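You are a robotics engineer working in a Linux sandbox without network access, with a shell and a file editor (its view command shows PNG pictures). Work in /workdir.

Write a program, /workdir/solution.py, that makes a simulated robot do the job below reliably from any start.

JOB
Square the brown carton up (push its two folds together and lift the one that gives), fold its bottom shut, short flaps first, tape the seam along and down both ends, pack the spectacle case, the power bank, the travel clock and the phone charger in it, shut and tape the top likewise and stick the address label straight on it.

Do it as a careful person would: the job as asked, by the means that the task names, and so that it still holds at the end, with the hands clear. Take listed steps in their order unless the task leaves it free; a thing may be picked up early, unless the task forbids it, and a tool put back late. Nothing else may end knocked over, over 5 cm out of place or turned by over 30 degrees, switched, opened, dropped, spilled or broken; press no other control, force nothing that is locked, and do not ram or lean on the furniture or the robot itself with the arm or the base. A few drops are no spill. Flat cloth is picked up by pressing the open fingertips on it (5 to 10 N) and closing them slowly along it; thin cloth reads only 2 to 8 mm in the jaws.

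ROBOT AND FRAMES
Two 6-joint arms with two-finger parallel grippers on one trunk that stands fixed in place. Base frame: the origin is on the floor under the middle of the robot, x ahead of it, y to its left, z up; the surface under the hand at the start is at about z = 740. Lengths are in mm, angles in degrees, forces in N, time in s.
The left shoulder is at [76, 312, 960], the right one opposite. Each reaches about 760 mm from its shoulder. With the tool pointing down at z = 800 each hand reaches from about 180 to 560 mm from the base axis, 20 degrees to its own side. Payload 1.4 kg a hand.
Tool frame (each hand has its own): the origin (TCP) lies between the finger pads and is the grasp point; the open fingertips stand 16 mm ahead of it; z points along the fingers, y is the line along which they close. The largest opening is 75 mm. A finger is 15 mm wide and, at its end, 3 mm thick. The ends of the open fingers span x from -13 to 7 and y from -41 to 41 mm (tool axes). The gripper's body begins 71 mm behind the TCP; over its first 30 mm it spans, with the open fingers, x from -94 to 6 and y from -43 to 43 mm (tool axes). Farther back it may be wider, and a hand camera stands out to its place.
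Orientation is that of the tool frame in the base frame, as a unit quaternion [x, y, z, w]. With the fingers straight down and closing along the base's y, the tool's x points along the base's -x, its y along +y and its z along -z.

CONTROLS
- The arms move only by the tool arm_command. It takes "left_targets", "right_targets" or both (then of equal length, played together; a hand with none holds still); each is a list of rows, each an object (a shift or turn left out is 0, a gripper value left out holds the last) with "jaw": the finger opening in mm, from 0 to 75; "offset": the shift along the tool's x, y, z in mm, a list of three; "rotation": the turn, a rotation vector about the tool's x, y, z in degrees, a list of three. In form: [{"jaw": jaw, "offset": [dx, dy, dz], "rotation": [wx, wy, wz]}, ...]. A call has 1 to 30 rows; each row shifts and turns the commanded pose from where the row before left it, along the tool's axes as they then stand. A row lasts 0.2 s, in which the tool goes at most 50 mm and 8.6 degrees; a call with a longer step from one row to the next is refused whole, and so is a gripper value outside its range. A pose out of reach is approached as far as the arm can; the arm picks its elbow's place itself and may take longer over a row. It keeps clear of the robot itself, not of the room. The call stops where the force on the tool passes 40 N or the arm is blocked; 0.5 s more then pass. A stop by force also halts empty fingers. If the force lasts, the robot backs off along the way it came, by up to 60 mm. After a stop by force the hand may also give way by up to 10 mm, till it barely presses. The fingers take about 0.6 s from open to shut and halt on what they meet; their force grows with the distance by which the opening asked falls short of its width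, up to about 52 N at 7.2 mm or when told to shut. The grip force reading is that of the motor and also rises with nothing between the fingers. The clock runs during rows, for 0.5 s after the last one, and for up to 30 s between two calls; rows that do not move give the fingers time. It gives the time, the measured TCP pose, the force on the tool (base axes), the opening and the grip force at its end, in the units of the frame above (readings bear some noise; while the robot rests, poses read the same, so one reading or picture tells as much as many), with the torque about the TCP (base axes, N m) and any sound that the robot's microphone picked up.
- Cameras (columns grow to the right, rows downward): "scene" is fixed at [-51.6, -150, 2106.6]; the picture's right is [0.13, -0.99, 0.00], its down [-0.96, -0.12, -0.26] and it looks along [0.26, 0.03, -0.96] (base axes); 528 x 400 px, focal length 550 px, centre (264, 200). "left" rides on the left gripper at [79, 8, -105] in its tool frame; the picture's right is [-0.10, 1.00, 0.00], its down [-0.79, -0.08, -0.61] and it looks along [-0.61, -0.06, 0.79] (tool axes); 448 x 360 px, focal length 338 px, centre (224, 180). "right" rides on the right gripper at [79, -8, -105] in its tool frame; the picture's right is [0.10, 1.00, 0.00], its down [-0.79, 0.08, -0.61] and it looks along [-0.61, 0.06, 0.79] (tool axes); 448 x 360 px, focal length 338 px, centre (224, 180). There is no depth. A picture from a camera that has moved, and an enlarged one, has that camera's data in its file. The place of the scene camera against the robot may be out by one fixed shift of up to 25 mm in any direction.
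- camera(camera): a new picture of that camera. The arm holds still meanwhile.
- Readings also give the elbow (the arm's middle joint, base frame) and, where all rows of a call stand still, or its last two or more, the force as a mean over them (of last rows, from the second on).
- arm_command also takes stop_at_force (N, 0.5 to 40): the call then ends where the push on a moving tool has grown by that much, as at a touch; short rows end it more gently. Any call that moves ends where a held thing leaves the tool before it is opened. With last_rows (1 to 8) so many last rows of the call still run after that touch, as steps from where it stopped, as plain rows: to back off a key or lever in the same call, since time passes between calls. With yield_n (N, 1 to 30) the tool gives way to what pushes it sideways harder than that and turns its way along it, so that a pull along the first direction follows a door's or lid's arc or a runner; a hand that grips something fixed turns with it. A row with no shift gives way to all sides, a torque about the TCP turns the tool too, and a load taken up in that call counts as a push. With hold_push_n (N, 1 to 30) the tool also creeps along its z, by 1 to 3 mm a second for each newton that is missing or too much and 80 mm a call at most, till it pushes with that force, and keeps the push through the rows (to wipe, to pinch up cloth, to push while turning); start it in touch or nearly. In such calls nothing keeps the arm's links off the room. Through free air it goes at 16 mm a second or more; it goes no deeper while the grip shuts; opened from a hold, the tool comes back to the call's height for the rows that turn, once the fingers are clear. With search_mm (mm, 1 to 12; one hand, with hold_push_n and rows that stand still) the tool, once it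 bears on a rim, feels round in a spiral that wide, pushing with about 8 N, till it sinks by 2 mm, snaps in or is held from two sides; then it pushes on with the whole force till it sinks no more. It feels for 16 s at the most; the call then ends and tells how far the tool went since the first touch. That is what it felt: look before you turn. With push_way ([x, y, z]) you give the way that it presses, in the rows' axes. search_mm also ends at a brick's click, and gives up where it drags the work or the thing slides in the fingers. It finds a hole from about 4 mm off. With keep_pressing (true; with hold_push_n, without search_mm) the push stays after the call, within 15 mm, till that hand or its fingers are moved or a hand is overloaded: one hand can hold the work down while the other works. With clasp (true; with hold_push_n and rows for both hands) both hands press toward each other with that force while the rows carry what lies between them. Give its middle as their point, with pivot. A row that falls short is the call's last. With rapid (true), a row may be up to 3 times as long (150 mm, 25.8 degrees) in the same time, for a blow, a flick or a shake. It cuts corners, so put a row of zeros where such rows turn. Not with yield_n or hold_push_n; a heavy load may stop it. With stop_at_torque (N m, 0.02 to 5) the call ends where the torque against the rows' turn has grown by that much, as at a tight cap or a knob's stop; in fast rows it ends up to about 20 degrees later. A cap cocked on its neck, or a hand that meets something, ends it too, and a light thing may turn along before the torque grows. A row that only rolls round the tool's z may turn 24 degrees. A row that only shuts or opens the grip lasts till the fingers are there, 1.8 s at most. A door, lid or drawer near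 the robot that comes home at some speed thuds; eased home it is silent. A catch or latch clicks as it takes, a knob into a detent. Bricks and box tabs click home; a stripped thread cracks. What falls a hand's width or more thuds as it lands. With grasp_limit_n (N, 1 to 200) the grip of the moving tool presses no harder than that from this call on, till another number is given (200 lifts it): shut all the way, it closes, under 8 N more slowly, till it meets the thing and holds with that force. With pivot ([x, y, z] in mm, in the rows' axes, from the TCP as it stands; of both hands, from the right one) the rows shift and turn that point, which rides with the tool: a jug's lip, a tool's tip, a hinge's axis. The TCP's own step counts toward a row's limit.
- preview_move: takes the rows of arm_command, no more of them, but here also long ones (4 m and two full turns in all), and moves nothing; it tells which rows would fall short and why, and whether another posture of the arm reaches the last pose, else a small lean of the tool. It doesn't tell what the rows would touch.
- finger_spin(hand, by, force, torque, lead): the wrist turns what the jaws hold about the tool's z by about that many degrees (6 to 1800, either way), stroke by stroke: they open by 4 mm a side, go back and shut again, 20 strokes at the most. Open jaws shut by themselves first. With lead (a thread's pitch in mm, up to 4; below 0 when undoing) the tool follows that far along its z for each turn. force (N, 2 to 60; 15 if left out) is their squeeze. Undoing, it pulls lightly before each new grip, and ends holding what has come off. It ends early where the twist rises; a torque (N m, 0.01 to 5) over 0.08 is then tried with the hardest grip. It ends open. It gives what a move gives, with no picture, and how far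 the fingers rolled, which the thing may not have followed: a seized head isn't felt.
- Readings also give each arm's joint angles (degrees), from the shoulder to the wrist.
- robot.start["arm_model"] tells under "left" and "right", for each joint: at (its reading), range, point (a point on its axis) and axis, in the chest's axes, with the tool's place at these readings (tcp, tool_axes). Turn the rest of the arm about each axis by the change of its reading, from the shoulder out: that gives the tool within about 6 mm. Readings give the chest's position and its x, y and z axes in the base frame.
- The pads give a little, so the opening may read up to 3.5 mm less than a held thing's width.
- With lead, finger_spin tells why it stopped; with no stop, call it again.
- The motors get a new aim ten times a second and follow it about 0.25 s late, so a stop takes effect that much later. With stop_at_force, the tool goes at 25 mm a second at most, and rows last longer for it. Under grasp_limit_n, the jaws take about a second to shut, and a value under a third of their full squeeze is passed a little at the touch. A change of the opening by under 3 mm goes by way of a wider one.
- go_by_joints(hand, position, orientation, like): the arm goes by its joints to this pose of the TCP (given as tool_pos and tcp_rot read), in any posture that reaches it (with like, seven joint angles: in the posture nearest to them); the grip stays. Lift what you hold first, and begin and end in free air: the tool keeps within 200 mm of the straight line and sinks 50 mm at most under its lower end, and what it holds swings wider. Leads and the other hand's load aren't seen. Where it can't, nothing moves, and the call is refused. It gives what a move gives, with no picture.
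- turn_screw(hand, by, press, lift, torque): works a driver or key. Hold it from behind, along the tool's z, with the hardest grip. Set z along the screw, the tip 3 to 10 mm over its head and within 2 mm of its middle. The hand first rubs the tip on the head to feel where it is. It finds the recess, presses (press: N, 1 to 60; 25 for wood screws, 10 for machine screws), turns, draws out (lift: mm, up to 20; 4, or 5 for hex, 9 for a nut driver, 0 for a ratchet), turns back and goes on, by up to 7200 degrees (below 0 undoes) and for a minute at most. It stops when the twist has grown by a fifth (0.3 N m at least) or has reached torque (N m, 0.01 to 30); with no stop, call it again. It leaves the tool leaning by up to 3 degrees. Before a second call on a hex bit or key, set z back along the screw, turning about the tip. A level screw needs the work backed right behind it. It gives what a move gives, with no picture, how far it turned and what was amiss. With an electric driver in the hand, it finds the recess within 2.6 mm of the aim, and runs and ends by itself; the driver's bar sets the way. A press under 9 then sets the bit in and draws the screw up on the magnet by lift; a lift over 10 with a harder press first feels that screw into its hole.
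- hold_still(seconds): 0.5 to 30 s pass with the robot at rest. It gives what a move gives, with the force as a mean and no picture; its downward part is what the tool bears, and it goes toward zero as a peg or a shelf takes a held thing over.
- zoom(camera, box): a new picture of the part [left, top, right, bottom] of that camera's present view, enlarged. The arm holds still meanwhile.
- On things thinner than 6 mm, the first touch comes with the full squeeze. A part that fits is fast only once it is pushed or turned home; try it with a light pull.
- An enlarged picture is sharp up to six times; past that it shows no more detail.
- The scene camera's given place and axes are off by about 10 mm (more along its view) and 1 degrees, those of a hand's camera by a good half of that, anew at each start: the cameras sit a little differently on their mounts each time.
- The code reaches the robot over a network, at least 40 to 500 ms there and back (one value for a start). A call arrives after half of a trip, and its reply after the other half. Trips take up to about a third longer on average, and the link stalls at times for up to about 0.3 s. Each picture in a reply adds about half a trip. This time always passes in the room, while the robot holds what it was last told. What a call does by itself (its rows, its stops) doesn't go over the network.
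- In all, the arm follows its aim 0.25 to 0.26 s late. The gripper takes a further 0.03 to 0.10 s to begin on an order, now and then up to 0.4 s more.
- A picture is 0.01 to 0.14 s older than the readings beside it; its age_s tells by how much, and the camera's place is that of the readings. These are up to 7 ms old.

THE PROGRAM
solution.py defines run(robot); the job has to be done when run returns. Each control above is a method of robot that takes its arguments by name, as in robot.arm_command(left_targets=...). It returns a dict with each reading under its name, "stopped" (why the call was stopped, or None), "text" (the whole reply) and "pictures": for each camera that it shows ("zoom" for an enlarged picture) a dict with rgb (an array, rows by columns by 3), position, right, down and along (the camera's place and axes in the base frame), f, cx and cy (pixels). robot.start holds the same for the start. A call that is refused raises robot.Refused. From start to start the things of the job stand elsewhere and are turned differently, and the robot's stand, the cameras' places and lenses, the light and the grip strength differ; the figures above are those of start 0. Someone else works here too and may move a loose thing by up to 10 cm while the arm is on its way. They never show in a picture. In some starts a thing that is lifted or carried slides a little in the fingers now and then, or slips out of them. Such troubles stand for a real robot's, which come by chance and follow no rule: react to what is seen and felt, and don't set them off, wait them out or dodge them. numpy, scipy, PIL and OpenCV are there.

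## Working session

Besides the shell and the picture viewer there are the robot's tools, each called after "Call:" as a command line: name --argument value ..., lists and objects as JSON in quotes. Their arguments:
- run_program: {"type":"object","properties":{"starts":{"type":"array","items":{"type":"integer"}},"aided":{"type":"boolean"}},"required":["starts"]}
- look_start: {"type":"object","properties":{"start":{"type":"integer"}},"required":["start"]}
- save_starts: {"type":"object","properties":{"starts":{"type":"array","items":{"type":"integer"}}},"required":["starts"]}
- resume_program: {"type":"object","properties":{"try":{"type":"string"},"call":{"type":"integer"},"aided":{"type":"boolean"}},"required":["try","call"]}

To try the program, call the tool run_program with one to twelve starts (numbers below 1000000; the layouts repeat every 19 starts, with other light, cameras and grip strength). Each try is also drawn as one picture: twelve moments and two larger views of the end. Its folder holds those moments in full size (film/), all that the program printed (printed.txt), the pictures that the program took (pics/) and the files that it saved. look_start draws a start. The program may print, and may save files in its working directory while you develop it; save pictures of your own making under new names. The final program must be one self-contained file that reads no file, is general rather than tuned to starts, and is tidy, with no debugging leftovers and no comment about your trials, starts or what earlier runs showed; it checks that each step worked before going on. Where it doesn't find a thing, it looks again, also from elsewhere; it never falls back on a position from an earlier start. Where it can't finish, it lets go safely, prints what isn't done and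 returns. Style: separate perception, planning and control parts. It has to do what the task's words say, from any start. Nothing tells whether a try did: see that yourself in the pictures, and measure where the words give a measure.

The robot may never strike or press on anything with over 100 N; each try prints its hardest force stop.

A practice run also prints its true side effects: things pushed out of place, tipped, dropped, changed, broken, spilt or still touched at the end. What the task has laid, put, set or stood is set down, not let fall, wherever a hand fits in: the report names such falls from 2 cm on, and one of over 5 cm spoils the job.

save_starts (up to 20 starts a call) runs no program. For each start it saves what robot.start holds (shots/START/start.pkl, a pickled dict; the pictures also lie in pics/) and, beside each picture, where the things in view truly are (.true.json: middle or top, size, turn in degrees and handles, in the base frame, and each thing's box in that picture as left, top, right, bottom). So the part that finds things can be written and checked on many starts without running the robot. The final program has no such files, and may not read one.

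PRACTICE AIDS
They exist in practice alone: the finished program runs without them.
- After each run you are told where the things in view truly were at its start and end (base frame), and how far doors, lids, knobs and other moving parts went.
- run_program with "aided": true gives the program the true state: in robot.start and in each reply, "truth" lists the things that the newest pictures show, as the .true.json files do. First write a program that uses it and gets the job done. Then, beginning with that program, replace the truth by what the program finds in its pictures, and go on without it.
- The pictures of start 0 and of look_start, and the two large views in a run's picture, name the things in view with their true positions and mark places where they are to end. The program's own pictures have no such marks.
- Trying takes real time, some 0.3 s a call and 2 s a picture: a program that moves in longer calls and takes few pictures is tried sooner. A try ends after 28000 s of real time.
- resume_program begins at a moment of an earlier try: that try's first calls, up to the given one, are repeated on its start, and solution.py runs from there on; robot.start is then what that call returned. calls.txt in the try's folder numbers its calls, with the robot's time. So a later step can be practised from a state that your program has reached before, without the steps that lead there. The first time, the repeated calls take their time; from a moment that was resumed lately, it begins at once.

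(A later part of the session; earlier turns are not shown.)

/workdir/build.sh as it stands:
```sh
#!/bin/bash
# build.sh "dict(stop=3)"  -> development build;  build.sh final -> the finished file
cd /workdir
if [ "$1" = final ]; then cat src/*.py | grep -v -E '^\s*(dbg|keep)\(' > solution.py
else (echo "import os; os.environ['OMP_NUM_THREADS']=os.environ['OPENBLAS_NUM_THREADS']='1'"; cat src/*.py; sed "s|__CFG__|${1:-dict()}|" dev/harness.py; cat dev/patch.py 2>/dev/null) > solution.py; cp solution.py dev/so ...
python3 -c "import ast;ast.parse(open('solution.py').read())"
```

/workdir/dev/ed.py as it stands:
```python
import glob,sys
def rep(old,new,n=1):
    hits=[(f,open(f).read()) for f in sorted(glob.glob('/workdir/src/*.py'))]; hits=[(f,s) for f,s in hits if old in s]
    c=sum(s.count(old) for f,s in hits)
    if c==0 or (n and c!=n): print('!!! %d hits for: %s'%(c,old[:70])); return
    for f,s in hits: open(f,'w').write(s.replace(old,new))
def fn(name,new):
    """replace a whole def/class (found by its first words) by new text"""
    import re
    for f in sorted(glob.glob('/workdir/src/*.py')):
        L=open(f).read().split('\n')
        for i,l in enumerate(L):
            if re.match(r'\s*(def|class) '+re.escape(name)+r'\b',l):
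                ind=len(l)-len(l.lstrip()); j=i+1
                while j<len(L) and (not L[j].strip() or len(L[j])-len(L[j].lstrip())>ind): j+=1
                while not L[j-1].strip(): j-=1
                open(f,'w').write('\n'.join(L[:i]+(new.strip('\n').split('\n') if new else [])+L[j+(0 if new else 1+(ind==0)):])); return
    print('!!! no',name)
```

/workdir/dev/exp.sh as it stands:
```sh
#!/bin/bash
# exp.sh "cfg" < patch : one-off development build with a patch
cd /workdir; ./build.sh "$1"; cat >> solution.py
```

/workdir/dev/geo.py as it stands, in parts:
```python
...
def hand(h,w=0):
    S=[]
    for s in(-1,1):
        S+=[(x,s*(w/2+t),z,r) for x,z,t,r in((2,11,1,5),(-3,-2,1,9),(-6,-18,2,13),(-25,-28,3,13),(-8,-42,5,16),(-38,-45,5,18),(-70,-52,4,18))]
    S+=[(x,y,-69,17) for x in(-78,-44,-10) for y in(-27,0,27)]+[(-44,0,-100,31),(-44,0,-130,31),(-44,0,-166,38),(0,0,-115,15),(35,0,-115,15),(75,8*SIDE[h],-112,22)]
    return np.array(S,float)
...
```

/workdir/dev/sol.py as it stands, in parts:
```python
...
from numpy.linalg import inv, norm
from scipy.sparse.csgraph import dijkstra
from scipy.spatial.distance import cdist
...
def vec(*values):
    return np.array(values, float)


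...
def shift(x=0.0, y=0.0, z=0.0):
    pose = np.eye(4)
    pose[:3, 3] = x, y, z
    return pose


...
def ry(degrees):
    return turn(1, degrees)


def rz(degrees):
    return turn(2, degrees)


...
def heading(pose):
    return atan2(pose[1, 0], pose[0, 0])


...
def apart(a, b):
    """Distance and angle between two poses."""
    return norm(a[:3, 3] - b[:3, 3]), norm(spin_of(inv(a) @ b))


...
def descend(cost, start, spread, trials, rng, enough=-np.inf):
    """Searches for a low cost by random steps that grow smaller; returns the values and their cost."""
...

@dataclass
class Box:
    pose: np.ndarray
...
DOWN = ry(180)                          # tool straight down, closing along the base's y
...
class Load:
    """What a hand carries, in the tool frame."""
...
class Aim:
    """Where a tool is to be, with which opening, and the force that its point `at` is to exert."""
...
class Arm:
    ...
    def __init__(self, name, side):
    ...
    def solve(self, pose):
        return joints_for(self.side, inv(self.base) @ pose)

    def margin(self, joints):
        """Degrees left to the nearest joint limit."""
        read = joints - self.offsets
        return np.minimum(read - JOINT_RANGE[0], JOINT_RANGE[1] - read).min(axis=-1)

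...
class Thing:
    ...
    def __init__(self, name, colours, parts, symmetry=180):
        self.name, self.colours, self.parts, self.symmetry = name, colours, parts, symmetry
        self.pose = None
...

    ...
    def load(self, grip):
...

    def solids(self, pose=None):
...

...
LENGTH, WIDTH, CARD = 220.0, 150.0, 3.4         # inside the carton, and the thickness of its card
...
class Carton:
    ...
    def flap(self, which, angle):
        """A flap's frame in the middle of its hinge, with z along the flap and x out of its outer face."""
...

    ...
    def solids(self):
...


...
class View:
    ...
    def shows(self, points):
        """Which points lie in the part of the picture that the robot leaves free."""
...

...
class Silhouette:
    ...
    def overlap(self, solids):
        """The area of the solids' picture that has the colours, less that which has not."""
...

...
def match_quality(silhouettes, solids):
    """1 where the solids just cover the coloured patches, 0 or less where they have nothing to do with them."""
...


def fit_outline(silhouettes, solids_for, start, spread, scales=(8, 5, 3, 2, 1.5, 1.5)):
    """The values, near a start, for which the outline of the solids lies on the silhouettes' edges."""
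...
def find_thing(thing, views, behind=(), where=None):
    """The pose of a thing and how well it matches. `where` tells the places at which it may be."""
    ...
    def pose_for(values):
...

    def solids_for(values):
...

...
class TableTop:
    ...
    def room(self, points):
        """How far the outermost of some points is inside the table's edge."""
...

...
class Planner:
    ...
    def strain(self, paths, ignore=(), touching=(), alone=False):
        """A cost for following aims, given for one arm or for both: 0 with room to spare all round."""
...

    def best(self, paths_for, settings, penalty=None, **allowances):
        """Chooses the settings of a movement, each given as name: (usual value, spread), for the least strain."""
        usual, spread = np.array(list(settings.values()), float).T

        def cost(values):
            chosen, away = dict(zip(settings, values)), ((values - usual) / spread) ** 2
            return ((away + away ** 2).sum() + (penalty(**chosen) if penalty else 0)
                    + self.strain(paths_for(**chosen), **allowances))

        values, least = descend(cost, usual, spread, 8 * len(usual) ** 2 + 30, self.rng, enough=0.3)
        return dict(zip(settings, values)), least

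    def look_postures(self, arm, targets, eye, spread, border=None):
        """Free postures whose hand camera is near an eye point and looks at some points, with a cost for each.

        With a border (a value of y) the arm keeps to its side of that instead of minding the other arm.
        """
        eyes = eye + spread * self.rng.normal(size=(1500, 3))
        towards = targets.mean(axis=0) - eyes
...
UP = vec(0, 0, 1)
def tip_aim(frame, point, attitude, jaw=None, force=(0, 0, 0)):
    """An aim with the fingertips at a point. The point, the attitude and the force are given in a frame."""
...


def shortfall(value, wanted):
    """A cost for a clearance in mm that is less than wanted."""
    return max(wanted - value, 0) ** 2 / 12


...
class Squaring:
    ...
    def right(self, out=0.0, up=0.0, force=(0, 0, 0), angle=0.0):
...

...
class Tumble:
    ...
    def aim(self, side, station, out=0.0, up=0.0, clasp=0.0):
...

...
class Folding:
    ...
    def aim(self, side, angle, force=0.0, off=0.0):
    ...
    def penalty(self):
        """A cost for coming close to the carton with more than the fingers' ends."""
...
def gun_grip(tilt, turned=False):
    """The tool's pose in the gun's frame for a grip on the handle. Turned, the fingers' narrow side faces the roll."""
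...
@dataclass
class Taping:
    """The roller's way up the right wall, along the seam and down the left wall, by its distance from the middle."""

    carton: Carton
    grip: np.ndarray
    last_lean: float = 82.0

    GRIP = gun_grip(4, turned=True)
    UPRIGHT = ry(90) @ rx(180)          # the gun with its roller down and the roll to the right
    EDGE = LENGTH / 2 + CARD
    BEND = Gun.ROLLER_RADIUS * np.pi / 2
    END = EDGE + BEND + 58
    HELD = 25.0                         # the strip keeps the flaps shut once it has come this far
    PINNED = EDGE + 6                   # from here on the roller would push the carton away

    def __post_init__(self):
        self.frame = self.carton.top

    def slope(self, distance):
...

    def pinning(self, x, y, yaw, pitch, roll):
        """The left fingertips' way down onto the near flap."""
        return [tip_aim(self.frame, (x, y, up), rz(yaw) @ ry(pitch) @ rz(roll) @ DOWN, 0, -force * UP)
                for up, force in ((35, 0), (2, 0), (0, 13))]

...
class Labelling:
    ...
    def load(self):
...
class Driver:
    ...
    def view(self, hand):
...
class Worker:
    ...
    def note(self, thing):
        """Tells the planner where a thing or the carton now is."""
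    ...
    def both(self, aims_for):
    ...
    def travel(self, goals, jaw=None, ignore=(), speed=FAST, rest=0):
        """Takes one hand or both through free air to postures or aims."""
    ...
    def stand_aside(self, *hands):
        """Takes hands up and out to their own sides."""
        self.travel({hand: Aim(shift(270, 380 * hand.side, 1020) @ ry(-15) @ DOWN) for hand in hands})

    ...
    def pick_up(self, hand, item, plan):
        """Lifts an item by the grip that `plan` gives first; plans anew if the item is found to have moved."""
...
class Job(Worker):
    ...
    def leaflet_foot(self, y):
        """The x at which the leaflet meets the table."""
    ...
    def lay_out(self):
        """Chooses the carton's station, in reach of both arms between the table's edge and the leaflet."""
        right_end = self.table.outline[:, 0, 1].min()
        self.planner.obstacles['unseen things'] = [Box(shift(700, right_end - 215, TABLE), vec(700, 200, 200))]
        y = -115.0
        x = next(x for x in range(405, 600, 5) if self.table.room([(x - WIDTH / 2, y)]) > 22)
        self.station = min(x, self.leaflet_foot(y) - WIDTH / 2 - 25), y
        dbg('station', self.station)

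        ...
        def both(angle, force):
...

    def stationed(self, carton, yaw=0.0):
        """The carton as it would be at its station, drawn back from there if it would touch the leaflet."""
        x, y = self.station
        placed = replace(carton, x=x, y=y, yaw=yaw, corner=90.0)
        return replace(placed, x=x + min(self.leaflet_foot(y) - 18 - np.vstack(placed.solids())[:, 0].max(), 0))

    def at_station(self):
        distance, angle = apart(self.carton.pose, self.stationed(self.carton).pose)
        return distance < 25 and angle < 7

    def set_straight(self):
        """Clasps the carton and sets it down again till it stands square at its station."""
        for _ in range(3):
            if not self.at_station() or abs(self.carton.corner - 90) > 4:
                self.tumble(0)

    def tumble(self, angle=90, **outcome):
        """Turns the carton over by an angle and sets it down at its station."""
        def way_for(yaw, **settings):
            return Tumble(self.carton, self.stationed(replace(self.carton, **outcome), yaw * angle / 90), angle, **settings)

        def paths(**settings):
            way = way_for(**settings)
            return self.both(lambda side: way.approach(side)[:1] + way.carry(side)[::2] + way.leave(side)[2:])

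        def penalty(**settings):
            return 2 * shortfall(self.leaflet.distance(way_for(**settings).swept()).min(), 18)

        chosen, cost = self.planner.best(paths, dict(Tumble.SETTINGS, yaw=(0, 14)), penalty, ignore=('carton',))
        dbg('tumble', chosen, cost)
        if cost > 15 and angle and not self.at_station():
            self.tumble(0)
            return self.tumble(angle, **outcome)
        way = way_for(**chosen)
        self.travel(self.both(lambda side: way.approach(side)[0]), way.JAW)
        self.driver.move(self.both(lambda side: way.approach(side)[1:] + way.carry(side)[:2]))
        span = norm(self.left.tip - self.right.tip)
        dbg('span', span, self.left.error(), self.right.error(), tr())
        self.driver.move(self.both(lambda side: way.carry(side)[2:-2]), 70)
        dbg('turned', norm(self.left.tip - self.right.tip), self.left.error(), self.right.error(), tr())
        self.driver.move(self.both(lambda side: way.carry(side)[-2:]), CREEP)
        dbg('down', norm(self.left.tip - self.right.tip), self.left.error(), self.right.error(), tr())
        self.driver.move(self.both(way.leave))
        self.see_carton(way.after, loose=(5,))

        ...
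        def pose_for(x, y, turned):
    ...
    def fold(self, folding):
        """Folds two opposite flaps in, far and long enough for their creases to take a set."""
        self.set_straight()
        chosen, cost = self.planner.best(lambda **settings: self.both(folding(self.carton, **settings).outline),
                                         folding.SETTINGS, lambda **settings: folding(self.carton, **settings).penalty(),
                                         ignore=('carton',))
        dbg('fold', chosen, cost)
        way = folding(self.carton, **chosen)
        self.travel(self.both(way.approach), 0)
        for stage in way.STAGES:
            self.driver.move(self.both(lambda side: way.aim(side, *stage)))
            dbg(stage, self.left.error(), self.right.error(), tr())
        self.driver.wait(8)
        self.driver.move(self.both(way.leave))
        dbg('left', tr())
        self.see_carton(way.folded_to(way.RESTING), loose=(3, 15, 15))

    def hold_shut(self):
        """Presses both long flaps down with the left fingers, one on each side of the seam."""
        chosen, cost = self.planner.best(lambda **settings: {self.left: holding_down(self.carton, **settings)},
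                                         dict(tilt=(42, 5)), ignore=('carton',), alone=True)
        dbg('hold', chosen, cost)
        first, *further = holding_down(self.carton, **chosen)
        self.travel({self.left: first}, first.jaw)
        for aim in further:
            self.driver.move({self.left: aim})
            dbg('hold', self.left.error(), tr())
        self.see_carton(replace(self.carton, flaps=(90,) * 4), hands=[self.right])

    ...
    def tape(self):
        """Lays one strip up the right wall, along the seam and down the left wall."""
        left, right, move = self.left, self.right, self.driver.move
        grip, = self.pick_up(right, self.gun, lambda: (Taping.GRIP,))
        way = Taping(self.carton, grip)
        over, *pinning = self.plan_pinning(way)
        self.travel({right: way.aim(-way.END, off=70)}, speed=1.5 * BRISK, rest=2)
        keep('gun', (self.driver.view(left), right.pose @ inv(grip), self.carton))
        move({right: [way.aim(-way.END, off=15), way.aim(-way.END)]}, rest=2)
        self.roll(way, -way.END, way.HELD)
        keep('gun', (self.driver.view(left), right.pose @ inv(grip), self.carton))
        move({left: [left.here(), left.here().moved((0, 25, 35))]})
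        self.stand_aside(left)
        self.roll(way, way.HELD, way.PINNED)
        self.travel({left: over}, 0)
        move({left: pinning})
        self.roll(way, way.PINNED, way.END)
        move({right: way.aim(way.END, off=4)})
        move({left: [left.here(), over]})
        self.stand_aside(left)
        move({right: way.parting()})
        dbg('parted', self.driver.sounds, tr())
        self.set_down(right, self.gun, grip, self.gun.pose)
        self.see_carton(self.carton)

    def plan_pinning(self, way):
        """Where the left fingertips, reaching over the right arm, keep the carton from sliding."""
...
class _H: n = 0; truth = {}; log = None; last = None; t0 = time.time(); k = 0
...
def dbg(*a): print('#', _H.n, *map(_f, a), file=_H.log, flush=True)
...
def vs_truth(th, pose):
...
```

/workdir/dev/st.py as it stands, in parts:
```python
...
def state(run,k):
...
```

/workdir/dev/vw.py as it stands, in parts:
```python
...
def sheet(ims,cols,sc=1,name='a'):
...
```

```bash
cd /workdir && cat src/45_finding.py; dev/py <<'EOF'
(thing,views,behind),T=load(sorted(glob.glob('/workdir/runs/069_start9/k_*miss.pkl'))[0])
sheet([views[0].rgb if hasattr(views[0],'rgb') else views[0].image],1,1.3)
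job=state('068_start9',9); P=job.planner; r=job.right; r.load=job.gun.load(Taping.GRIP); P.obstacles.pop('tape gun')
for shut in (False,True):
 for x in (386,440):
  P.obstacles['leaflet']=[Box(shift(x-386)@job.leaflet.pose,job.leaflet.half)]
  for y,yaw in ((-115,3),(-115,11),(-130,7),(-100,7)):
    job.note(replace(job.carton,x=x,y=y,yaw=yaw,other_end_shut=shut)); print(shut,x,y,yaw,end=' '); job.plan_pinning(Taping(job.carton,Taping.GRIP))
EOF
```

```text
# Colours as (log red/green, log blue/green) less those of the table top, which takes out each camera's cast.
COLOURS = {'table': (0, 0), 'card': (0.105, -0.125), 'grey': (-0.05, 0.07), 'white': (-0.11, 0.2),
           'orange': (0.25, -0.55), 'red': (0.95, 0.02), 'wine': (0.62, 0.3),
           'blue': (-0.55, 0.62), 'green': (-0.55, -0.18), 'dark wood': (0.38, 0.05)}


def tints(rgb):
    """Log red/green, log blue/green and log brightness."""
    logs = np.log(np.asarray(rgb, np.float32) + 4)
    return np.stack([logs[..., 0] - logs[..., 1], logs[..., 2] - logs[..., 1], logs[..., 1]], axis=-1)


def sampled(image, pixels):
    return cv2.remap(image, *np.moveaxis(pixels.astype(np.float32), -1, 0), cv2.INTER_LINEAR)


def table_grid(step=10):
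    return np.stack(np.meshgrid(np.arange(100, 800, step), np.arange(-950, 550, step), TABLE, indexing='ij'),
                    axis=-1)[:, :, 0]


def table_tint(views):
    """The colour of the table top in one camera's views: that of the brighter part of what lies at its height."""
    grid = table_grid()[20:45, 30:115]
    seen = np.vstack([tints(sampled(view.rgb, view.pixels(grid)))[view.shows(grid)] for view in views])
    warm = seen[seen[:, 0] - seen[:, 1] > np.percentile(seen[:, 0] - seen[:, 1], 20)]
    return np.median(warm[warm[:, 2] > np.percentile(warm[:, 2], 75)], axis=0)


def filled(mask):
    """The mask with each of its patches made convex."""
    solid = np.zeros(mask.shape, np.uint8)
    for contour in cv2.findContours(mask.astype(np.uint8), cv2.RETR_EXTERNAL, cv2.CHAIN_APPROX_SIMPLE)[0]:
        cv2.fillConvexPoly(solid, cv2.convexHull(contour), 1)
    return solid > 0


class Silhouette:
    """The part of a view that has certain colours, with points along its edge and their outward normals."""

    COARSE = 4

    def __init__(self, view, colours, behind=()):
        self.view = view
        self.hidden = view.hidden | grown(view.covered(behind), 4)
        mask = view.coloured(colours) & ~self.hidden
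        mask = ~grown(~grown(~grown(~mask, 1), 3), 2)
        self.mask = mask if 'card' in colours else filled(mask)
        votes = (2.0 * self.mask - 1) * ~self.hidden
        self.votes = cv2.resize(votes, None, fx=1 / self.COARSE, fy=1 / self.COARSE, interpolation=cv2.INTER_AREA)
        self.points, self.normals = self._edge(grown(mask, 2) & ~grown(self.hidden, 4))

    def _edge(self, usable):
        usable[:4] = usable[-4:] = usable[:, :4] = usable[:, -4:] = False
        rows, columns = np.nonzero(self.mask & grown(~self.mask, 1) & usable)
        rows, columns = rows[(rows + columns // 2) % 2 == 0], columns[(rows + columns // 2) % 2 == 0]
        slopes = np.gradient(cv2.GaussianBlur(self.mask.astype(np.float32), (0, 0), 2.5))
        normals = -unit(np.column_stack([slopes[1][rows, columns], slopes[0][rows, columns]]))
        points = np.column_stack([columns, rows]).astype(float)
        if len(points):
            steps = np.arange(-3.5, 4, 0.5)
            across = sampled(self.view.rgb.astype(np.float32), points[:, None] + steps[:, None] * normals[:, None])
            change = norm(across[:, 2:] - across[:, :-2], axis=2) ** 4 + 1e-6
            points += normals * (change @ steps[1:-1] / change.sum(axis=1))[:, None]
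        return points, normals

    def blobs(self, height, area):
        """Where, at a height, the patches lie that are not much smaller or larger than an area."""
        _, _, stats, centres = cv2.connectedComponentsWithStats(self.mask.astype(np.uint8))
        places = self.view.at_height(centres[1:], height)
        sizes = stats[1:, cv2.CC_STAT_AREA] * (self.view.local(places)[:, 2] / self.view.focal) ** 2
        return places[(sizes > 0.25 * area) & (sizes < 2.5 * area), :2]

    def overlap(self, solids):
        """The area of the solids' picture that has the colours, less that which has not."""
        canvas = np.zeros(self.votes.shape, np.uint8)
        for corners in solids:
            pixels = (self.view.pixels(corners) + 0.5) / self.COARSE - 0.5
            cv2.fillConvexPoly(canvas, cv2.convexHull(np.round(16 * pixels).astype(np.int32)), 1, shift=4)
        return self.votes[canvas > 0].sum()

    def offsets(self, solids):
        """How far each edge point lies outside the solids' outline in mm, and whether it faces the same way."""
        offsets, alike = np.full(len(self.points), np.inf), np.zeros(len(self.points), bool)
        for corners in solids:
            pixels = self.view.pixels(corners)
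            hull = pixels[cv2.convexHull(pixels.astype(np.float32), returnPoints=False)[:, 0]]
            normals = unit((np.roll(hull, -1, axis=0) - hull) @ [[0, -1], [1, 0]])
            outside = self.points @ normals.T - (hull * normals).sum(axis=1)
            own = outside.max(axis=1)
            alike = np.where(own < offsets, (normals[outside.argmax(axis=1)] * self.normals).sum(axis=1) > 0.8, alike)
            offsets = np.minimum(offsets, own)
        return offsets * norm(self.view.local(solids[0].mean(axis=0))) / self.view.focal, alike

    def support(self, solids):
        """Counts of the pixels on the solids' outline: those near an edge of the silhouette, and all in view."""
        inside = self.view.covered(solids)
        outline = inside & grown(~inside, 1) & ~grown(self.hidden, 6)
        return (outline & grown(self.mask, 4) & grown(~self.mask, 4)).sum(), outline.sum()

    def tally(self, solids):
        """Counts of pixels: coloured and all within the solids' picture, then the same in a band round it."""
        inside = self.view.covered(solids)
        band = grown(inside, 9) & ~grown(inside, 2)
        return [(part & ~self.hidden & kind).sum() for part in (inside, band) for kind in (self.mask, True)]


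def outline_quality(silhouettes, solids):
    """The share of the solids' outline in view along which the silhouettes have an edge."""
    supported, length = np.sum([silhouette.support(solids) for silhouette in silhouettes], axis=0)
    return supported / (length + 30)


def match_quality(silhouettes, solids):
    """1 where the solids just cover the coloured patches, 0 or less where they have nothing to do with them."""
    coloured, inside, spilt, band = np.sum([silhouette.tally(solids) for silhouette in silhouettes], axis=0)
    return coloured / (inside + 100) - spilt / (band + 20)


def fit_outline(silhouettes, solids_for, start, spread, scales=(8, 5, 3, 2, 1.5, 1.5)):
    """The values, near a start, for which the outline of the solids lies on the silhouettes' edges."""
    def residuals(values):
        solids = solids_for(values)
        offsets, alike = map(np.concatenate, zip(*[silhouette.offsets(solids) for silhouette in silhouettes]))
        return offsets, 0.1 * alike
    return robust_fit(residuals, vec(*start), vec(*spread), scales)


def find_thing(thing, views, behind=(), where=None):
    """The pose of a thing and how well it matches. `where` tells the places at which it may be."""
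    silhouettes = [Silhouette(view, thing.colours, behind) for view in views]
    main = thing.parts[0]
    spots = np.vstack([silhouette.blobs(TABLE + main[:, 2].mean(), np.ptp(main, axis=0)[:2].prod())
                       for silhouette in silhouettes])
    spots = [spot for number, spot in enumerate(spots)
             if (where is None or where(spot)) and not (norm(spots[:number] - spot, axis=1) < 8).any()]

    def pose_for(values):
        return on_table(*values) @ shift(*-main.mean(axis=0)[:2])

    def solids_for(values):
        return thing.solids(pose_for(values))

    best = None, 0.0
    for spot in spots:
        seeing = [one for one in silhouettes if one.view.shows(solids_for((*spot, 0))[0]).mean() > 0.25]
        if seeing:
            start = max(((*spot, yaw) for yaw in range(-thing.symmetry // 2, thing.symmetry // 2, 10)),
                        key=lambda values: sum(one.overlap(solids_for(values)) for one in seeing))
            for quarter in (0, 90)[:1 + (thing.size[0] < 1.3 * thing.size[1] and thing.symmetry > 90)]:
                values = fit_outline(seeing, solids_for, start + vec(0, 0, quarter), (30, 30, 30))
                quality = match_quality(seeing, solids_for(values))
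                if quality > best[1]:
                    best = pose_for(values), quality
    return best


def find_carton(expected, views, loose=(), roam=60):
    """The carton near where it is expected, and how well it matches. `loose` gives the spread of further values:
    the angle between its walls, then those of its flaps."""
    silhouettes = [Silhouette(view, ('card', 'orange')) for view in views]
    start = vec(expected.x, expected.y, expected.yaw, expected.corner, *expected.flaps)

    def carton_for(values):
        x, y, yaw, corner, *flaps = np.r_[values, start[len(values):]]
        return replace(expected, x=x, y=y, yaw=yaw, corner=corner, flaps=tuple(flaps))

    shape = carton_for((0, 0, 0)).solids()

    def mismatch(values):
        solids = [place(shift(*values[:2]) @ rz(values[2]), corners) for corners in shape]
        return -sum(silhouette.overlap(solids) for silhouette in silhouettes)

    rough, _ = descend(mismatch, start[:3], vec(roam, roam, roam / 5), 250, np.random.default_rng(0))
    results = []
    for first in (start[:3], rough):
        values = fit_outline(silhouettes, lambda values: carton_for(values).solids(),
                             np.r_[first, start[3:3 + len(loose)]], (30, 30, 10, *loose), (14, 10, 7, 5, 3, 2, 1.5, 1.5))
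        results.append((carton_for(values), outline_quality(silhouettes, carton_for(values).solids())))
    return max(results, key=lambda result: result[1])


class TableTop:
    """Where the table top is, as a convex outline round the places at which it was seen."""

    def __init__(self, views, back):
        grid = table_grid()
        votes = sum((sampled(view.coloured(('table',)).astype(np.float32), view.pixels(grid)) - 0.6)
                    * view.shows(grid) for view in views)
        seen = grown(~grown(votes <= 0, 3), 3) & (grid[..., 0] < back)
        self.outline = cv2.convexHull(grid[seen][:, :2].astype(np.float32))
        self.back = back

    def room(self, points):
        """How far the outermost of some points is inside the table's edge."""
        return min(cv2.pointPolygonTest(self.outline, (float(x), float(y)), True) for x, y, *_ in points)

    def may_hold(self, spot):
        return self.room([(min(spot[0], self.back - 100), spot[1])]) > -25 and spot[0] < self.back + 150


False 386 -115 3 # 0 pinning {lean=82.8 x=-53.5 y=0.8 yaw=-64.9 pitch=-34.3 roll=33.4} 5.5 
False 386 -115 11 # 0 pinning {lean=78.9 x=-52.6 y=68.2 yaw=-49.3 pitch=-34.5 roll=10.4} 122.8 r0s55:robot=4 arms1=6
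False 386 -130 7 # 0 pinning {lean=80.7 x=-55.3 y=16.5 yaw=-69.6 pitch=-42.7 roll=19.1} 94.0 arms1=5
False 386 -100 7 # 0 pinning {lean=79.3 x=-56.1 y=46.0 yaw=-58.0 pitch=-35.5 roll=16.3} 44.5 arms1=8
False 440 -115 3 # 0 pinning {lean=80.7 x=-54.1 y=1.9 yaw=-73.3 pitch=-31.2 roll=16.8} 0.3 
False 440 -115 11 # 0 pinning {lean=84.5 x=-58.4 y=23.8 yaw=-58.4 pitch=-37.2 roll=7.5} 7.2 
False 440 -130 7 # 0 pinning {lean=84.1 x=-61.3 y=27.5 yaw=-54.9 pitch=-29.9 roll=18.8} 2.6 
False 440 -100 7 # 0 pinning {lean=84.1 x=-56.7 y=8.9 yaw=-60.9 pitch=-31.2 roll=17.1} 0.6 
True 386 -115 3 # 0 pinning {lean=77.2 x=-57.9 y=30.8 yaw=-74.2 pitch=-23.1 roll=29.7} 22.3 r2s53:robot=5
True 386 -115 11 # 0 pinning {lean=64.8 x=-49.6 y=36.5 yaw=-58.1 pitch=-36.7 roll=28.3} 247.6 l1s44:robot=4 r2s54:robot=-7 arms2=2
True 386 -130 7 # 0 pinning {lean=75.5 x=-47.8 y=54.9 yaw=-56.2 pitch=-26.2 roll=16.5} 181.0 r2s25:robot=-17 arms1=5
True 386 -100 7 # 0 pinning {lean=69.2 x=-62.8 y=50.2 yaw=-58.8 pitch=-29.6 roll=24.2} 151.1 r2s25:robot=-6 arms2=5
True 440 -115 3 # 0 pinning {lean=76.9 x=-56.7 y=21.5 yaw=-62.8 pitch=-25.0 roll=35.3} 4.5 r2s39:s label=7
True 440 -115 11 # 0 pinning {lean=78.8 x=-57.6 y=19.6 yaw=-62.6 pitch=-28.9 roll=29.0} 12.6 
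True 440 -130 7 # 0 pinning {lean=84.7 x=-58.2 y=43.7 yaw=-58.5 pitch=-22.4 roll=26.6} 3.8 
True 440 -100 7 # 0 pinning {lean=81.7 x=-54.6 y=1.1 yaw=-64.7 pitch=-28.3 roll=20.5} 0.2 
```

View /workdir/v/a.png

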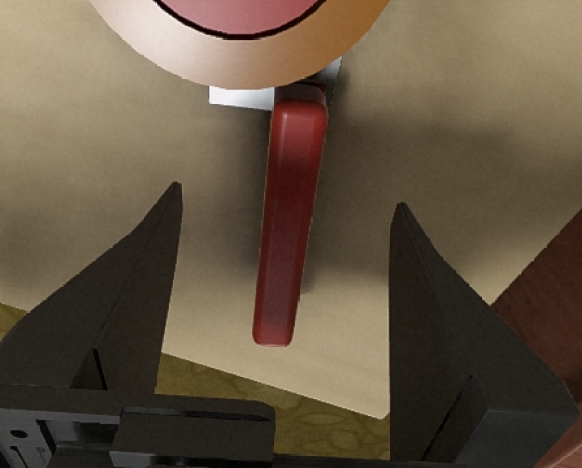

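```bash
cd /workdir && python3 - <<'EOF'
import sys; sys.path.insert(0,'dev')
from ed import *
rep('''    best = None, 0.0
    for spot in spots:
        seeing = [one for one in silhouettes if one.view.shows(solids_for((*spot, 0))[0]).mean() > 0.25]
        if seeing:
            start = max(((*spot, yaw) for yaw in range(-thing.symmetry // 2, thing.symmetry // 2, 10)),
                        key=lambda values: sum(one.overlap(solids_for(values)) for one in seeing))
            for quarter in (0, 90)[:1 + (thing.size[0] < 1.3 * thing.size[1] and thing.symmetry > 90)]:
                values = fit_outline(seeing, solids_for, start + vec(0, 0, quarter), (30, 30, 30))
                quality = match_quality(seeing, solids_for(values))
                if quality > best[1]:
                    best = pose_for(values), quality
    return best
''','''    def seeing(values):
        return [one for one in silhouettes if max(one.view.shows(part).mean() for part in solids_for(values)) > 0.25]

    starts = [] if thing.pose is None else [vec(*thing.solids()[0].mean(axis=0)[:2], heading(thing.pose))]
    for spot in spots:
        witnesses = seeing((*spot, 0))
        start = max(((*spot, yaw) for yaw in range(-thing.symmetry // 2, thing.symmetry // 2, 10)),
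                    key=lambda values: sum(one.overlap(solids_for(values)) for one in witnesses))
        nearly_square = thing.size[0] < 1.3 * thing.size[1] and thing.symmetry > 90
        starts += [start + vec(0, 0, quarter) for quarter in (0, 90)[:1 + nearly_square]]
    best = None, 0.0
    for start in filter(seeing, starts):
        values = fit_outline(seeing(start), solids_for, start, (30, 30, 30))
        quality = match_quality(seeing(start), solids_for(values))
        if quality > best[1]:
            best = pose_for(values), quality
    return best
''')
EOF
./build.sh "dict(stop=10)"; cat > /tmp/m.py <<'EOF'
from scipy.optimize import minimize
shut=bool(int(sys.argv[1]))
if not shut:
    (thing,views,behind),T=load(sorted(glob.glob('/workdir/runs/069_start9/k_*miss.pkl'))[0]); sol._H.truth=T
    p,q=find_thing(thing,views,behind); print(q,vs_truth(thing,p))
job=state('068_start9',9); P=job.planner; r=job.right; l=job.left
P.obstacles={k:P.obstacles[k] for k in ('robot','table')}
usual=vec(4,82,-55,10,-68,-30,25); spread=vec(5,6,8,35,25,12,35)
for x in (390,410,440):
  for y in (-100,-120,-140,-160):
    o=f'shut{shut:d} x{x} y{y}'
    for yaw in (-6,-3,0,3,6):
        c=replace(job.carton,x=x,y=y,yaw=yaw,other_end_shut=shut); job.note(c)
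        def cost(u):
            tau,lean,*pin=usual+u*spread; g=gun_grip(tau,True); r.load=job.gun.load(g); w=Taping(c,g,lean); over,_,pr=w.pinning(*pin)
            m=r.margin(r.solve(np.array([w.aim(d).pose for d in (-w.END,w.EDGE-6)]))).min()
            return (u**2+u**4).sum()+P.strain({l:[over,pr,pr],r:[w.aim(d) for d in (w.PINNED,w.PINNED,w.END)]},touching=('carton','table'))+max(8-m,0)**2/8+10*max(3-m,0)
        s=minimize(cost,np.zeros(7),method='BFGS',options=dict(maxiter=14,eps=0.01)); o+=f' | {s.fun:4.0f} t{usual[0]+s.x[0]*5:3.0f} l{82+6*s.x[1]:.0f}'
    print(o,flush=True)
EOF
(dev/py 0 < /tmp/m.py > /tmp/m0.txt &  dev/py 1 < /tmp/m.py > /tmp/m1.txt; wait); cat /tmp/m0.txt /tmp/m1.txt; grep -h 'station' runs/05[5-8]*/log.txt | awk '{print $4}' | tr -d '(,' | sed 's/np.float64//' | cut -c1-3 | sort -n | tr '\n' ' '
```

```text
0.6256497485542436 388,-595/17 err 3.2,1.1/-1.5
shut0 x390 y-100 |   40 t -3 l75 |    0 t  2 l81 |    0 t  3 l82 |    2 t  2 l81 |   57 t  7 l85
shut0 x390 y-120 |    1 t  2 l82 |    0 t  2 l82 |    0 t  3 l83 |    2 t  4 l82 |   21 t 10 l82
shut0 x390 y-140 |    5 t  4 l82 |    5 t  2 l84 |   30 t  4 l82 |    9 t  9 l85 |  114 t  6 l84
shut0 x390 y-160 |   55 t  6 l83 |  108 t  4 l82 |   33 t  8 l92 |   61 t  5 l83 |   93 t  9 l80
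shut0 x410 y-100 |   17 t -4 l74 |    1 t  1 l79 |    0 t  4 l82 |    0 t  4 l82 |    2 t  4 l83
shut0 x410 y-120 |    1 t  2 l81 |    0 t  3 l82 |    0 t  3 l82 |    0 t  4 l83 |   36 t  4 l86
shut0 x410 y-140 |    2 t  4 l83 |    2 t  5 l85 |    5 t  4 l83 |   12 t  4 l83 |   12 t  7 l85
shut0 x410 y-160 |   52 t  2 l89 |   19 t  6 l90 |   33 t  4 l86 |   55 t  4 l83 |  105 t  4 l84
shut0 x440 y-100 |  191 t -1 l71 |    4 t -1 l77 |    0 t  2 l81 |    0 t  4 l82 |    0 t  4 l82
shut0 x440 y-120 |    2 t -0 l78 |    2 t -0 l78 |    0 t  4 l82 |    0 t  5 l84 |    1 t  4 l82
shut0 x440 y-140 |    1 t  4 l82 |    2 t  4 l82 |    2 t  5 l86 |    4 t  4 l83 |   34 t  5 l86
shut0 x440 y-160 |   16 t  9 l83 |   51 t  4 l83 |   36 t  9 l88 |   30 t -1 l84 |   74 t  4 l84
shut1 x390 y-100 |  147 t  0 l74 |   61 t  6 l73 |   11 t  7 l75 |   10 t  8 l81 |   62 t 10 l76
shut1 x390 y-120 |   84 t  5 l77 |   34 t  6 l81 |    4 t  5 l83 |   12 t  9 l79 |   59 t 10 l78
shut1 x390 y-140 |   63 t  6 l84 |   19 t  7 l83 |    5 t  6 l87 |   28 t 10 l87 |   95 t 11 l77
shut1 x390 y-160 |   51 t  7 l86 |   13 t  8 l90 |   38 t  6 l92 |   42 t  9 l87 |  133 t 12 l82
shut1 x410 y-100 |  108 t  3 l68 |   45 t  1 l75 |    2 t  4 l78 |    0 t  4 l82 |    6 t  8 l80
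shut1 x410 y-120 |   37 t  6 l72 |    8 t  4 l76 |    0 t  5 l83 |    0 t  4 l83 |   15 t  8 l77
shut1 x410 y-140 |   10 t  6 l80 |   25 t  3 l88 |    6 t  5 l86 |    4 t  5 l86 |   21 t 11 l88
shut1 x410 y-160 |   13 t  5 l88 |   56 t  5 l87 |   71 t  4 l85 |   13 t  8 l91 |  117 t  4 l83
shut1 x440 y-100 |   67 t  0 l66 |   16 t  0 l72 |    2 t  1 l76 |    2 t  1 l77 |    0 t  4 l82
shut1 x440 y-120 |   13 t  0 l73 |    1 t  1 l78 |    0 t  3 l81 |    0 t  5 l83 |    3 t  4 l82
shut1 x440 y-140 |   20 t  0 l76 |    2 t  4 l83 |    4 t  5 l85 |   24 t  4 l82 |    7 t  7 l86
shut1 x440 y-160 |   36 t  4 l84 |   28 t  3 l89 |   77 t  5 l86 |  146 t  5 l85 |   55 t 10 l91
389 391 391 394 394 395 405 410 
```

```bash
cd /workdir && python3 - <<'EOF'
import sys; sys.path.insert(0,'dev')
from ed import *
rep('from scipy.sparse.csgraph','from scipy.optimize import minimize\nfrom scipy.sparse.csgraph')
fn('best','''
    def best(self, paths_for, settings, penalty=None, **allowances):
        """Chooses the settings of a movement, each given as name: (usual value, spread), for the least strain."""
        usual, spread = np.array(list(settings.values()), float).T

        def chosen(away):
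            return dict(zip(settings, usual + away * spread))

        def cost(away):
            return ((away ** 2 + away ** 4).sum() + (penalty(**chosen(away)) if penalty else 0)
                    + self.strain(paths_for(**chosen(away)), **allowances))

        away, least = descend(cost, 0 * usual, 1, 20 * len(usual) + 20, self.rng, enough=0.3)
        if least > 0.5:
            polished = minimize(cost, away, method='BFGS', options=dict(maxiter=14, eps=0.01))
            away, least = polished.x, polished.fun
        return chosen(away), least
''')
rep('''        y = -115.0
        x = next(x for x in range(405, 600, 5) if self.table.room([(x - WIDTH / 2, y)]) > 22)
        self.station = min(x, self.leaflet_foot(y) - WIDTH / 2 - 25), y''','''        y = -122.0
        x = next(x for x in range(415, 600, 5) if self.table.room([(x - WIDTH / 2, y)]) > 22)
        self.station = min(x, self.leaflet_foot(y) - WIDTH / 2 - 16), y, 1.5''')
fn('stationed','''
    def stationed(self, carton, turned=0.0):
        """The carton as it would be at its station, drawn back from there if it would touch the leaflet."""
        x, y, yaw = self.station
        placed = replace(carton, x=x, y=y, yaw=yaw + turned, corner=90.0)
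        return replace(placed, x=x + min(self.leaflet_foot(y) - 10 - np.vstack(placed.solids())[:, 0].max(), 0))
''')
fn('at_station','''
    def at_station(self, slack=1.0):
        distance, angle = apart(self.carton.pose, self.stationed(self.carton).pose)
        return distance < 12 * slack and angle < 2 * slack and abs(self.carton.corner - 90) < 4
''')
fn('set_straight','''
    def set_straight(self, slack=1.0):
        """Clasps the carton and sets it down again till it stands square at its station."""
        for _ in range(3):
            if not self.at_station(slack):
                self.tumble(0)
''')
rep("if cost > 15 and angle and not self.at_station():","if cost > 15 and angle and not self.at_station(2):")
rep('''        self.set_straight()
        chosen, cost = self.planner.best(lambda **settings: self.both(folding''','''        self.set_straight(2)
        chosen, cost = self.planner.best(lambda **settings: self.both(folding''')
rep('''one on each side of the seam."""
''','''one on each side of the seam."""
        self.set_straight()
''')
rep('''        grip, = self.pick_up(right, self.gun, lambda: (Taping.GRIP,))
        way = Taping(self.carton, grip)
        over, *pinning = self.plan_pinning(way)
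''','''        way = self.plan_taping()
        grip, = self.pick_up(right, self.gun, lambda: (way.grip,))
        over, *pinning = way.pinning()
''')
fn('plan_pinning','''
    def plan_taping(self):
        def paths(**settings):
            way = Taping(self.carton, **settings)
            self.right.load = self.gun.load(way.grip)
            over, _, pressing = way.pinning()
            return {self.left: [over, over, over, pressing, pressing],
                    self.right: [way.aim(at) for at in (-way.END, way.PINNED - 12, way.PINNED, way.PINNED, way.END)]}

        chosen, cost = self.planner.best(paths, Taping.SETTINGS, ignore=(self.gun.name,), touching=('carton', 'table'))
        dbg('taping', chosen, cost)
        self.right.load = Load()
        return Taping(self.carton, **chosen)
''')
rep('''@dataclass
class Taping:''','class Taping:')
rep('''    carton: Carton
    grip: np.ndarray
    last_lean: float = 82.0

    GRIP = gun_grip(4, turned=True)
''','''    SETTINGS = dict(tilt=(4, 5), last_lean=(82, 6), x=(-55, 8), y=(10, 35), yaw=(-68, 25), pitch=(-30, 12), roll=(25, 35))
    GRIP = gun_grip(4, turned=True)
''')
rep('''    def __post_init__(self):
        self.frame = self.carton.top
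''','''    def __init__(self, carton, tilt, last_lean, x, y, yaw, pitch, roll):
        self.frame, self.grip, self.last_lean = carton.top, gun_grip(tilt, turned=True), last_lean
        self.pinned_at, self.pinning_attitude = (x, y), rz(yaw) @ ry(pitch) @ rz(roll) @ DOWN
''')
rep('''    def pinning(self, x, y, yaw, pitch, roll):
        """The left fingertips' way down onto the near flap."""
        return [tip_aim(self.frame, (x, y, up), rz(yaw) @ ry(pitch) @ rz(roll) @ DOWN, 0, -force * UP)''','''    def pinning(self):
        """The left fingertips' way, over the right arm, down onto the near flap, to keep the carton from sliding."""
        return [tip_aim(self.frame, (*self.pinned_at, up), self.pinning_attitude, 0, -force * UP)''')
rep('''            return {self.left: [over, over, over, pressing, pressing],
                    self.right: [way.aim(at) for at in (-way.END, way.PINNED - 12, way.PINNED, way.PINNED, way.END)]}''',
'''            return {self.left: [aside(1), aside(1), over, pressing, pressing],
                    self.right: [way.aim(at) for at in (-way.END, way.PINNED - 12, way.PINNED, way.PINNED, way.END)]}''')
rep('''        self.travel({hand: Aim(shift(270, 380 * hand.side, 1020) @ ry(-15) @ DOWN) for hand in hands})''','''        self.travel({hand: aside(hand.side) for hand in hands})''')
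rep('''        """Takes hands up and out to their own sides."""
''','')
rep('''def shortfall(''','''def aside(side):
    """Where a hand is out of the way, up and out to its own side."""
    return Aim(shift(270, 380 * side, 1020) @ ry(-15) @ DOWN, 0)


def shortfall(''')
EOF
dev/exp.sh "dict(stop=10)" <<'EOF'
def patch(job): job.lay_out()
EOF
```

```text
(no output)
```

Call:
resume_program --try "068_start9" --call 166 --aided true

```text
start 9: the program ran to its end; ended at 521 s after 83 calls; force stops 0; side effects: none; picture: runs/070_start9/film.png
truly, at the start (base frame, mm): spectacle case middle [219.0, 194.0, 757.0], turned 149.0 degrees; brown carton inside top [295.0, -145.0, 818.0], turned -90.0 degrees; power bank middle [363.0, 45.0, 751.0], turned 102.0 degrees; travel clock middle [380.0, 220.0, 753.0], turned 115.0 degrees; phone charger middle [497.0, 243.0, 754.0], turned 21.0 degrees; address label middle [510.0, 120.0, 815.0], turned -90.0 degrees; brown carton left bottom flap middle [255.0, -110.0, 748.0], turned to 0.0 degrees (shut 90.0, open 0.0); brown carton left wall middle [340.0, -110.0, 748.0], turned to 2.0 degrees (shut 90.0, open 0.0); brown carton front bottom flap middle [251.0, -145.0, 742.0], turned to 0.0 degrees (shut 90.0, open 0.0); brown carton left top flap middle [425.0, -110.0, 748.0], turned to 0.0 degrees (shut 90.0, open 0.0); brown carton back wall middle [340.0, -295.0, 751.0], turned to 178.0 degrees (shut 90.0, open 0.0); brown carton back bottom flap middle [251.0, -295.0, 751.0], turned to 0.0 degrees (shut 90.0, open 0.0); brown carton front top flap middle [429.0, -145.0, 742.0], turned to 0.0 degrees (shut 90.0, open 0.0); brown carton back top flap middle [429.0, -295.0, 751.0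], turned to 0.0 degrees (shut 90.0, open 0.0); carton leaflet middle [569.0, -210.0, 883.0], turned -90.0 degrees; label feeder middle [536.0, 120.0, 777.0], turned -90.0 degrees
truly, at the end (base frame, mm): brown carton middle [341.0, -65.0, 866.0], turned -89.0 degrees; spectacle case middle [219.0, 194.0, 757.0], turned 149.0 degrees; power bank middle [327.0, 312.0, 751.0], turned 134.0 degrees; travel clock middle [380.0, 220.0, 753.0], turned 115.0 degrees; address label middle [511.0, 120.0, 815.0], turned -90.0 degrees; brown carton front bottom flap middle [371.0, -65.0, 940.0], turned to 52.7 degrees (shut 90.0, open 0.0); brown carton left bottom flap middle [416.0, 7.0, 914.0], turned to 89.0 degrees (shut 90.0, open 0.0); brown carton right bottom flap middle [419.0, -140.0, 909.0], turned to 96.2 degrees (shut 90.0, open 0.0); brown carton right wall middle [419.0, -178.0, 866.0], turned to 88.5 degrees (shut 90.0, open 0.0); brown carton left wall middle [417.0, 45.0, 866.0], turned to 88.5 degrees (shut 90.0, open 0.0); brown carton back bottom flap middle [464.0, -68.0, 940.0], turned to 52.8 degrees (shut 90.0, open 0.0); brown carton right top flap middle [419.0, -177.0, 782.0], turned to 1.4 degrees (shut 90.0, open 0.0); brown carton back wall middle [495.0, -68.0, 866.0], turned to 91.5 degrees (shut 90.0, open 0.0); brown carton left top flap middle [417.0, 44.0, 782.0], turned to 1.2 degrees (shut 90.0, open 0.0); brown carton front top flap middle [342.0, -65.0, 778.0], turned to 1.4 degrees (shut 90.0, open 0.0); carton leaflet middle [570.0, -211.0, 883.0], turned -90.0 degrees
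truly, parts that move: brown carton left bottom flap turns from 90 (shut) to 0 (open) degrees: 0 at the start, 0 to 95.1 on the way, 89 at the end; brown carton left wall turns from 90 (shut) to 0 (open) degrees: 2 at the start, 2 to 92.4 on the way, 88.5 at the end; brown carton front bottom flap turns from 90 (shut) to 0 (open) degrees: 0 at the start, 0 to 90.7 on the way, 52.7 at the end; brown carton left top flap turns from 90 (shut) to 0 (open) degrees: 0 at the start, 0 to 1.2 on the way, 1.2 at the end; brown carton back wall turns from 90 (shut) to 0 (open) degrees: 178 at the start, 87.6 to 178 on the way, 91.5 at the end; brown carton back bottom flap turns from 90 (shut) to 0 (open) degrees: 0 at the start, 0 to 90.7 on the way, 52.8 at the end; brown carton front top flap turns from 90 (shut) to 0 (open) degrees: 0 at the start, -5.1 to 1.4 on the way, 1.4 at the end; brown carton back top flap turns from 90 (shut) to 0 (open) degrees: 0 at the start, 0 to 5.8 on the way, 1.3 at the end
9@183 10@249 real 224 cpu 15
```

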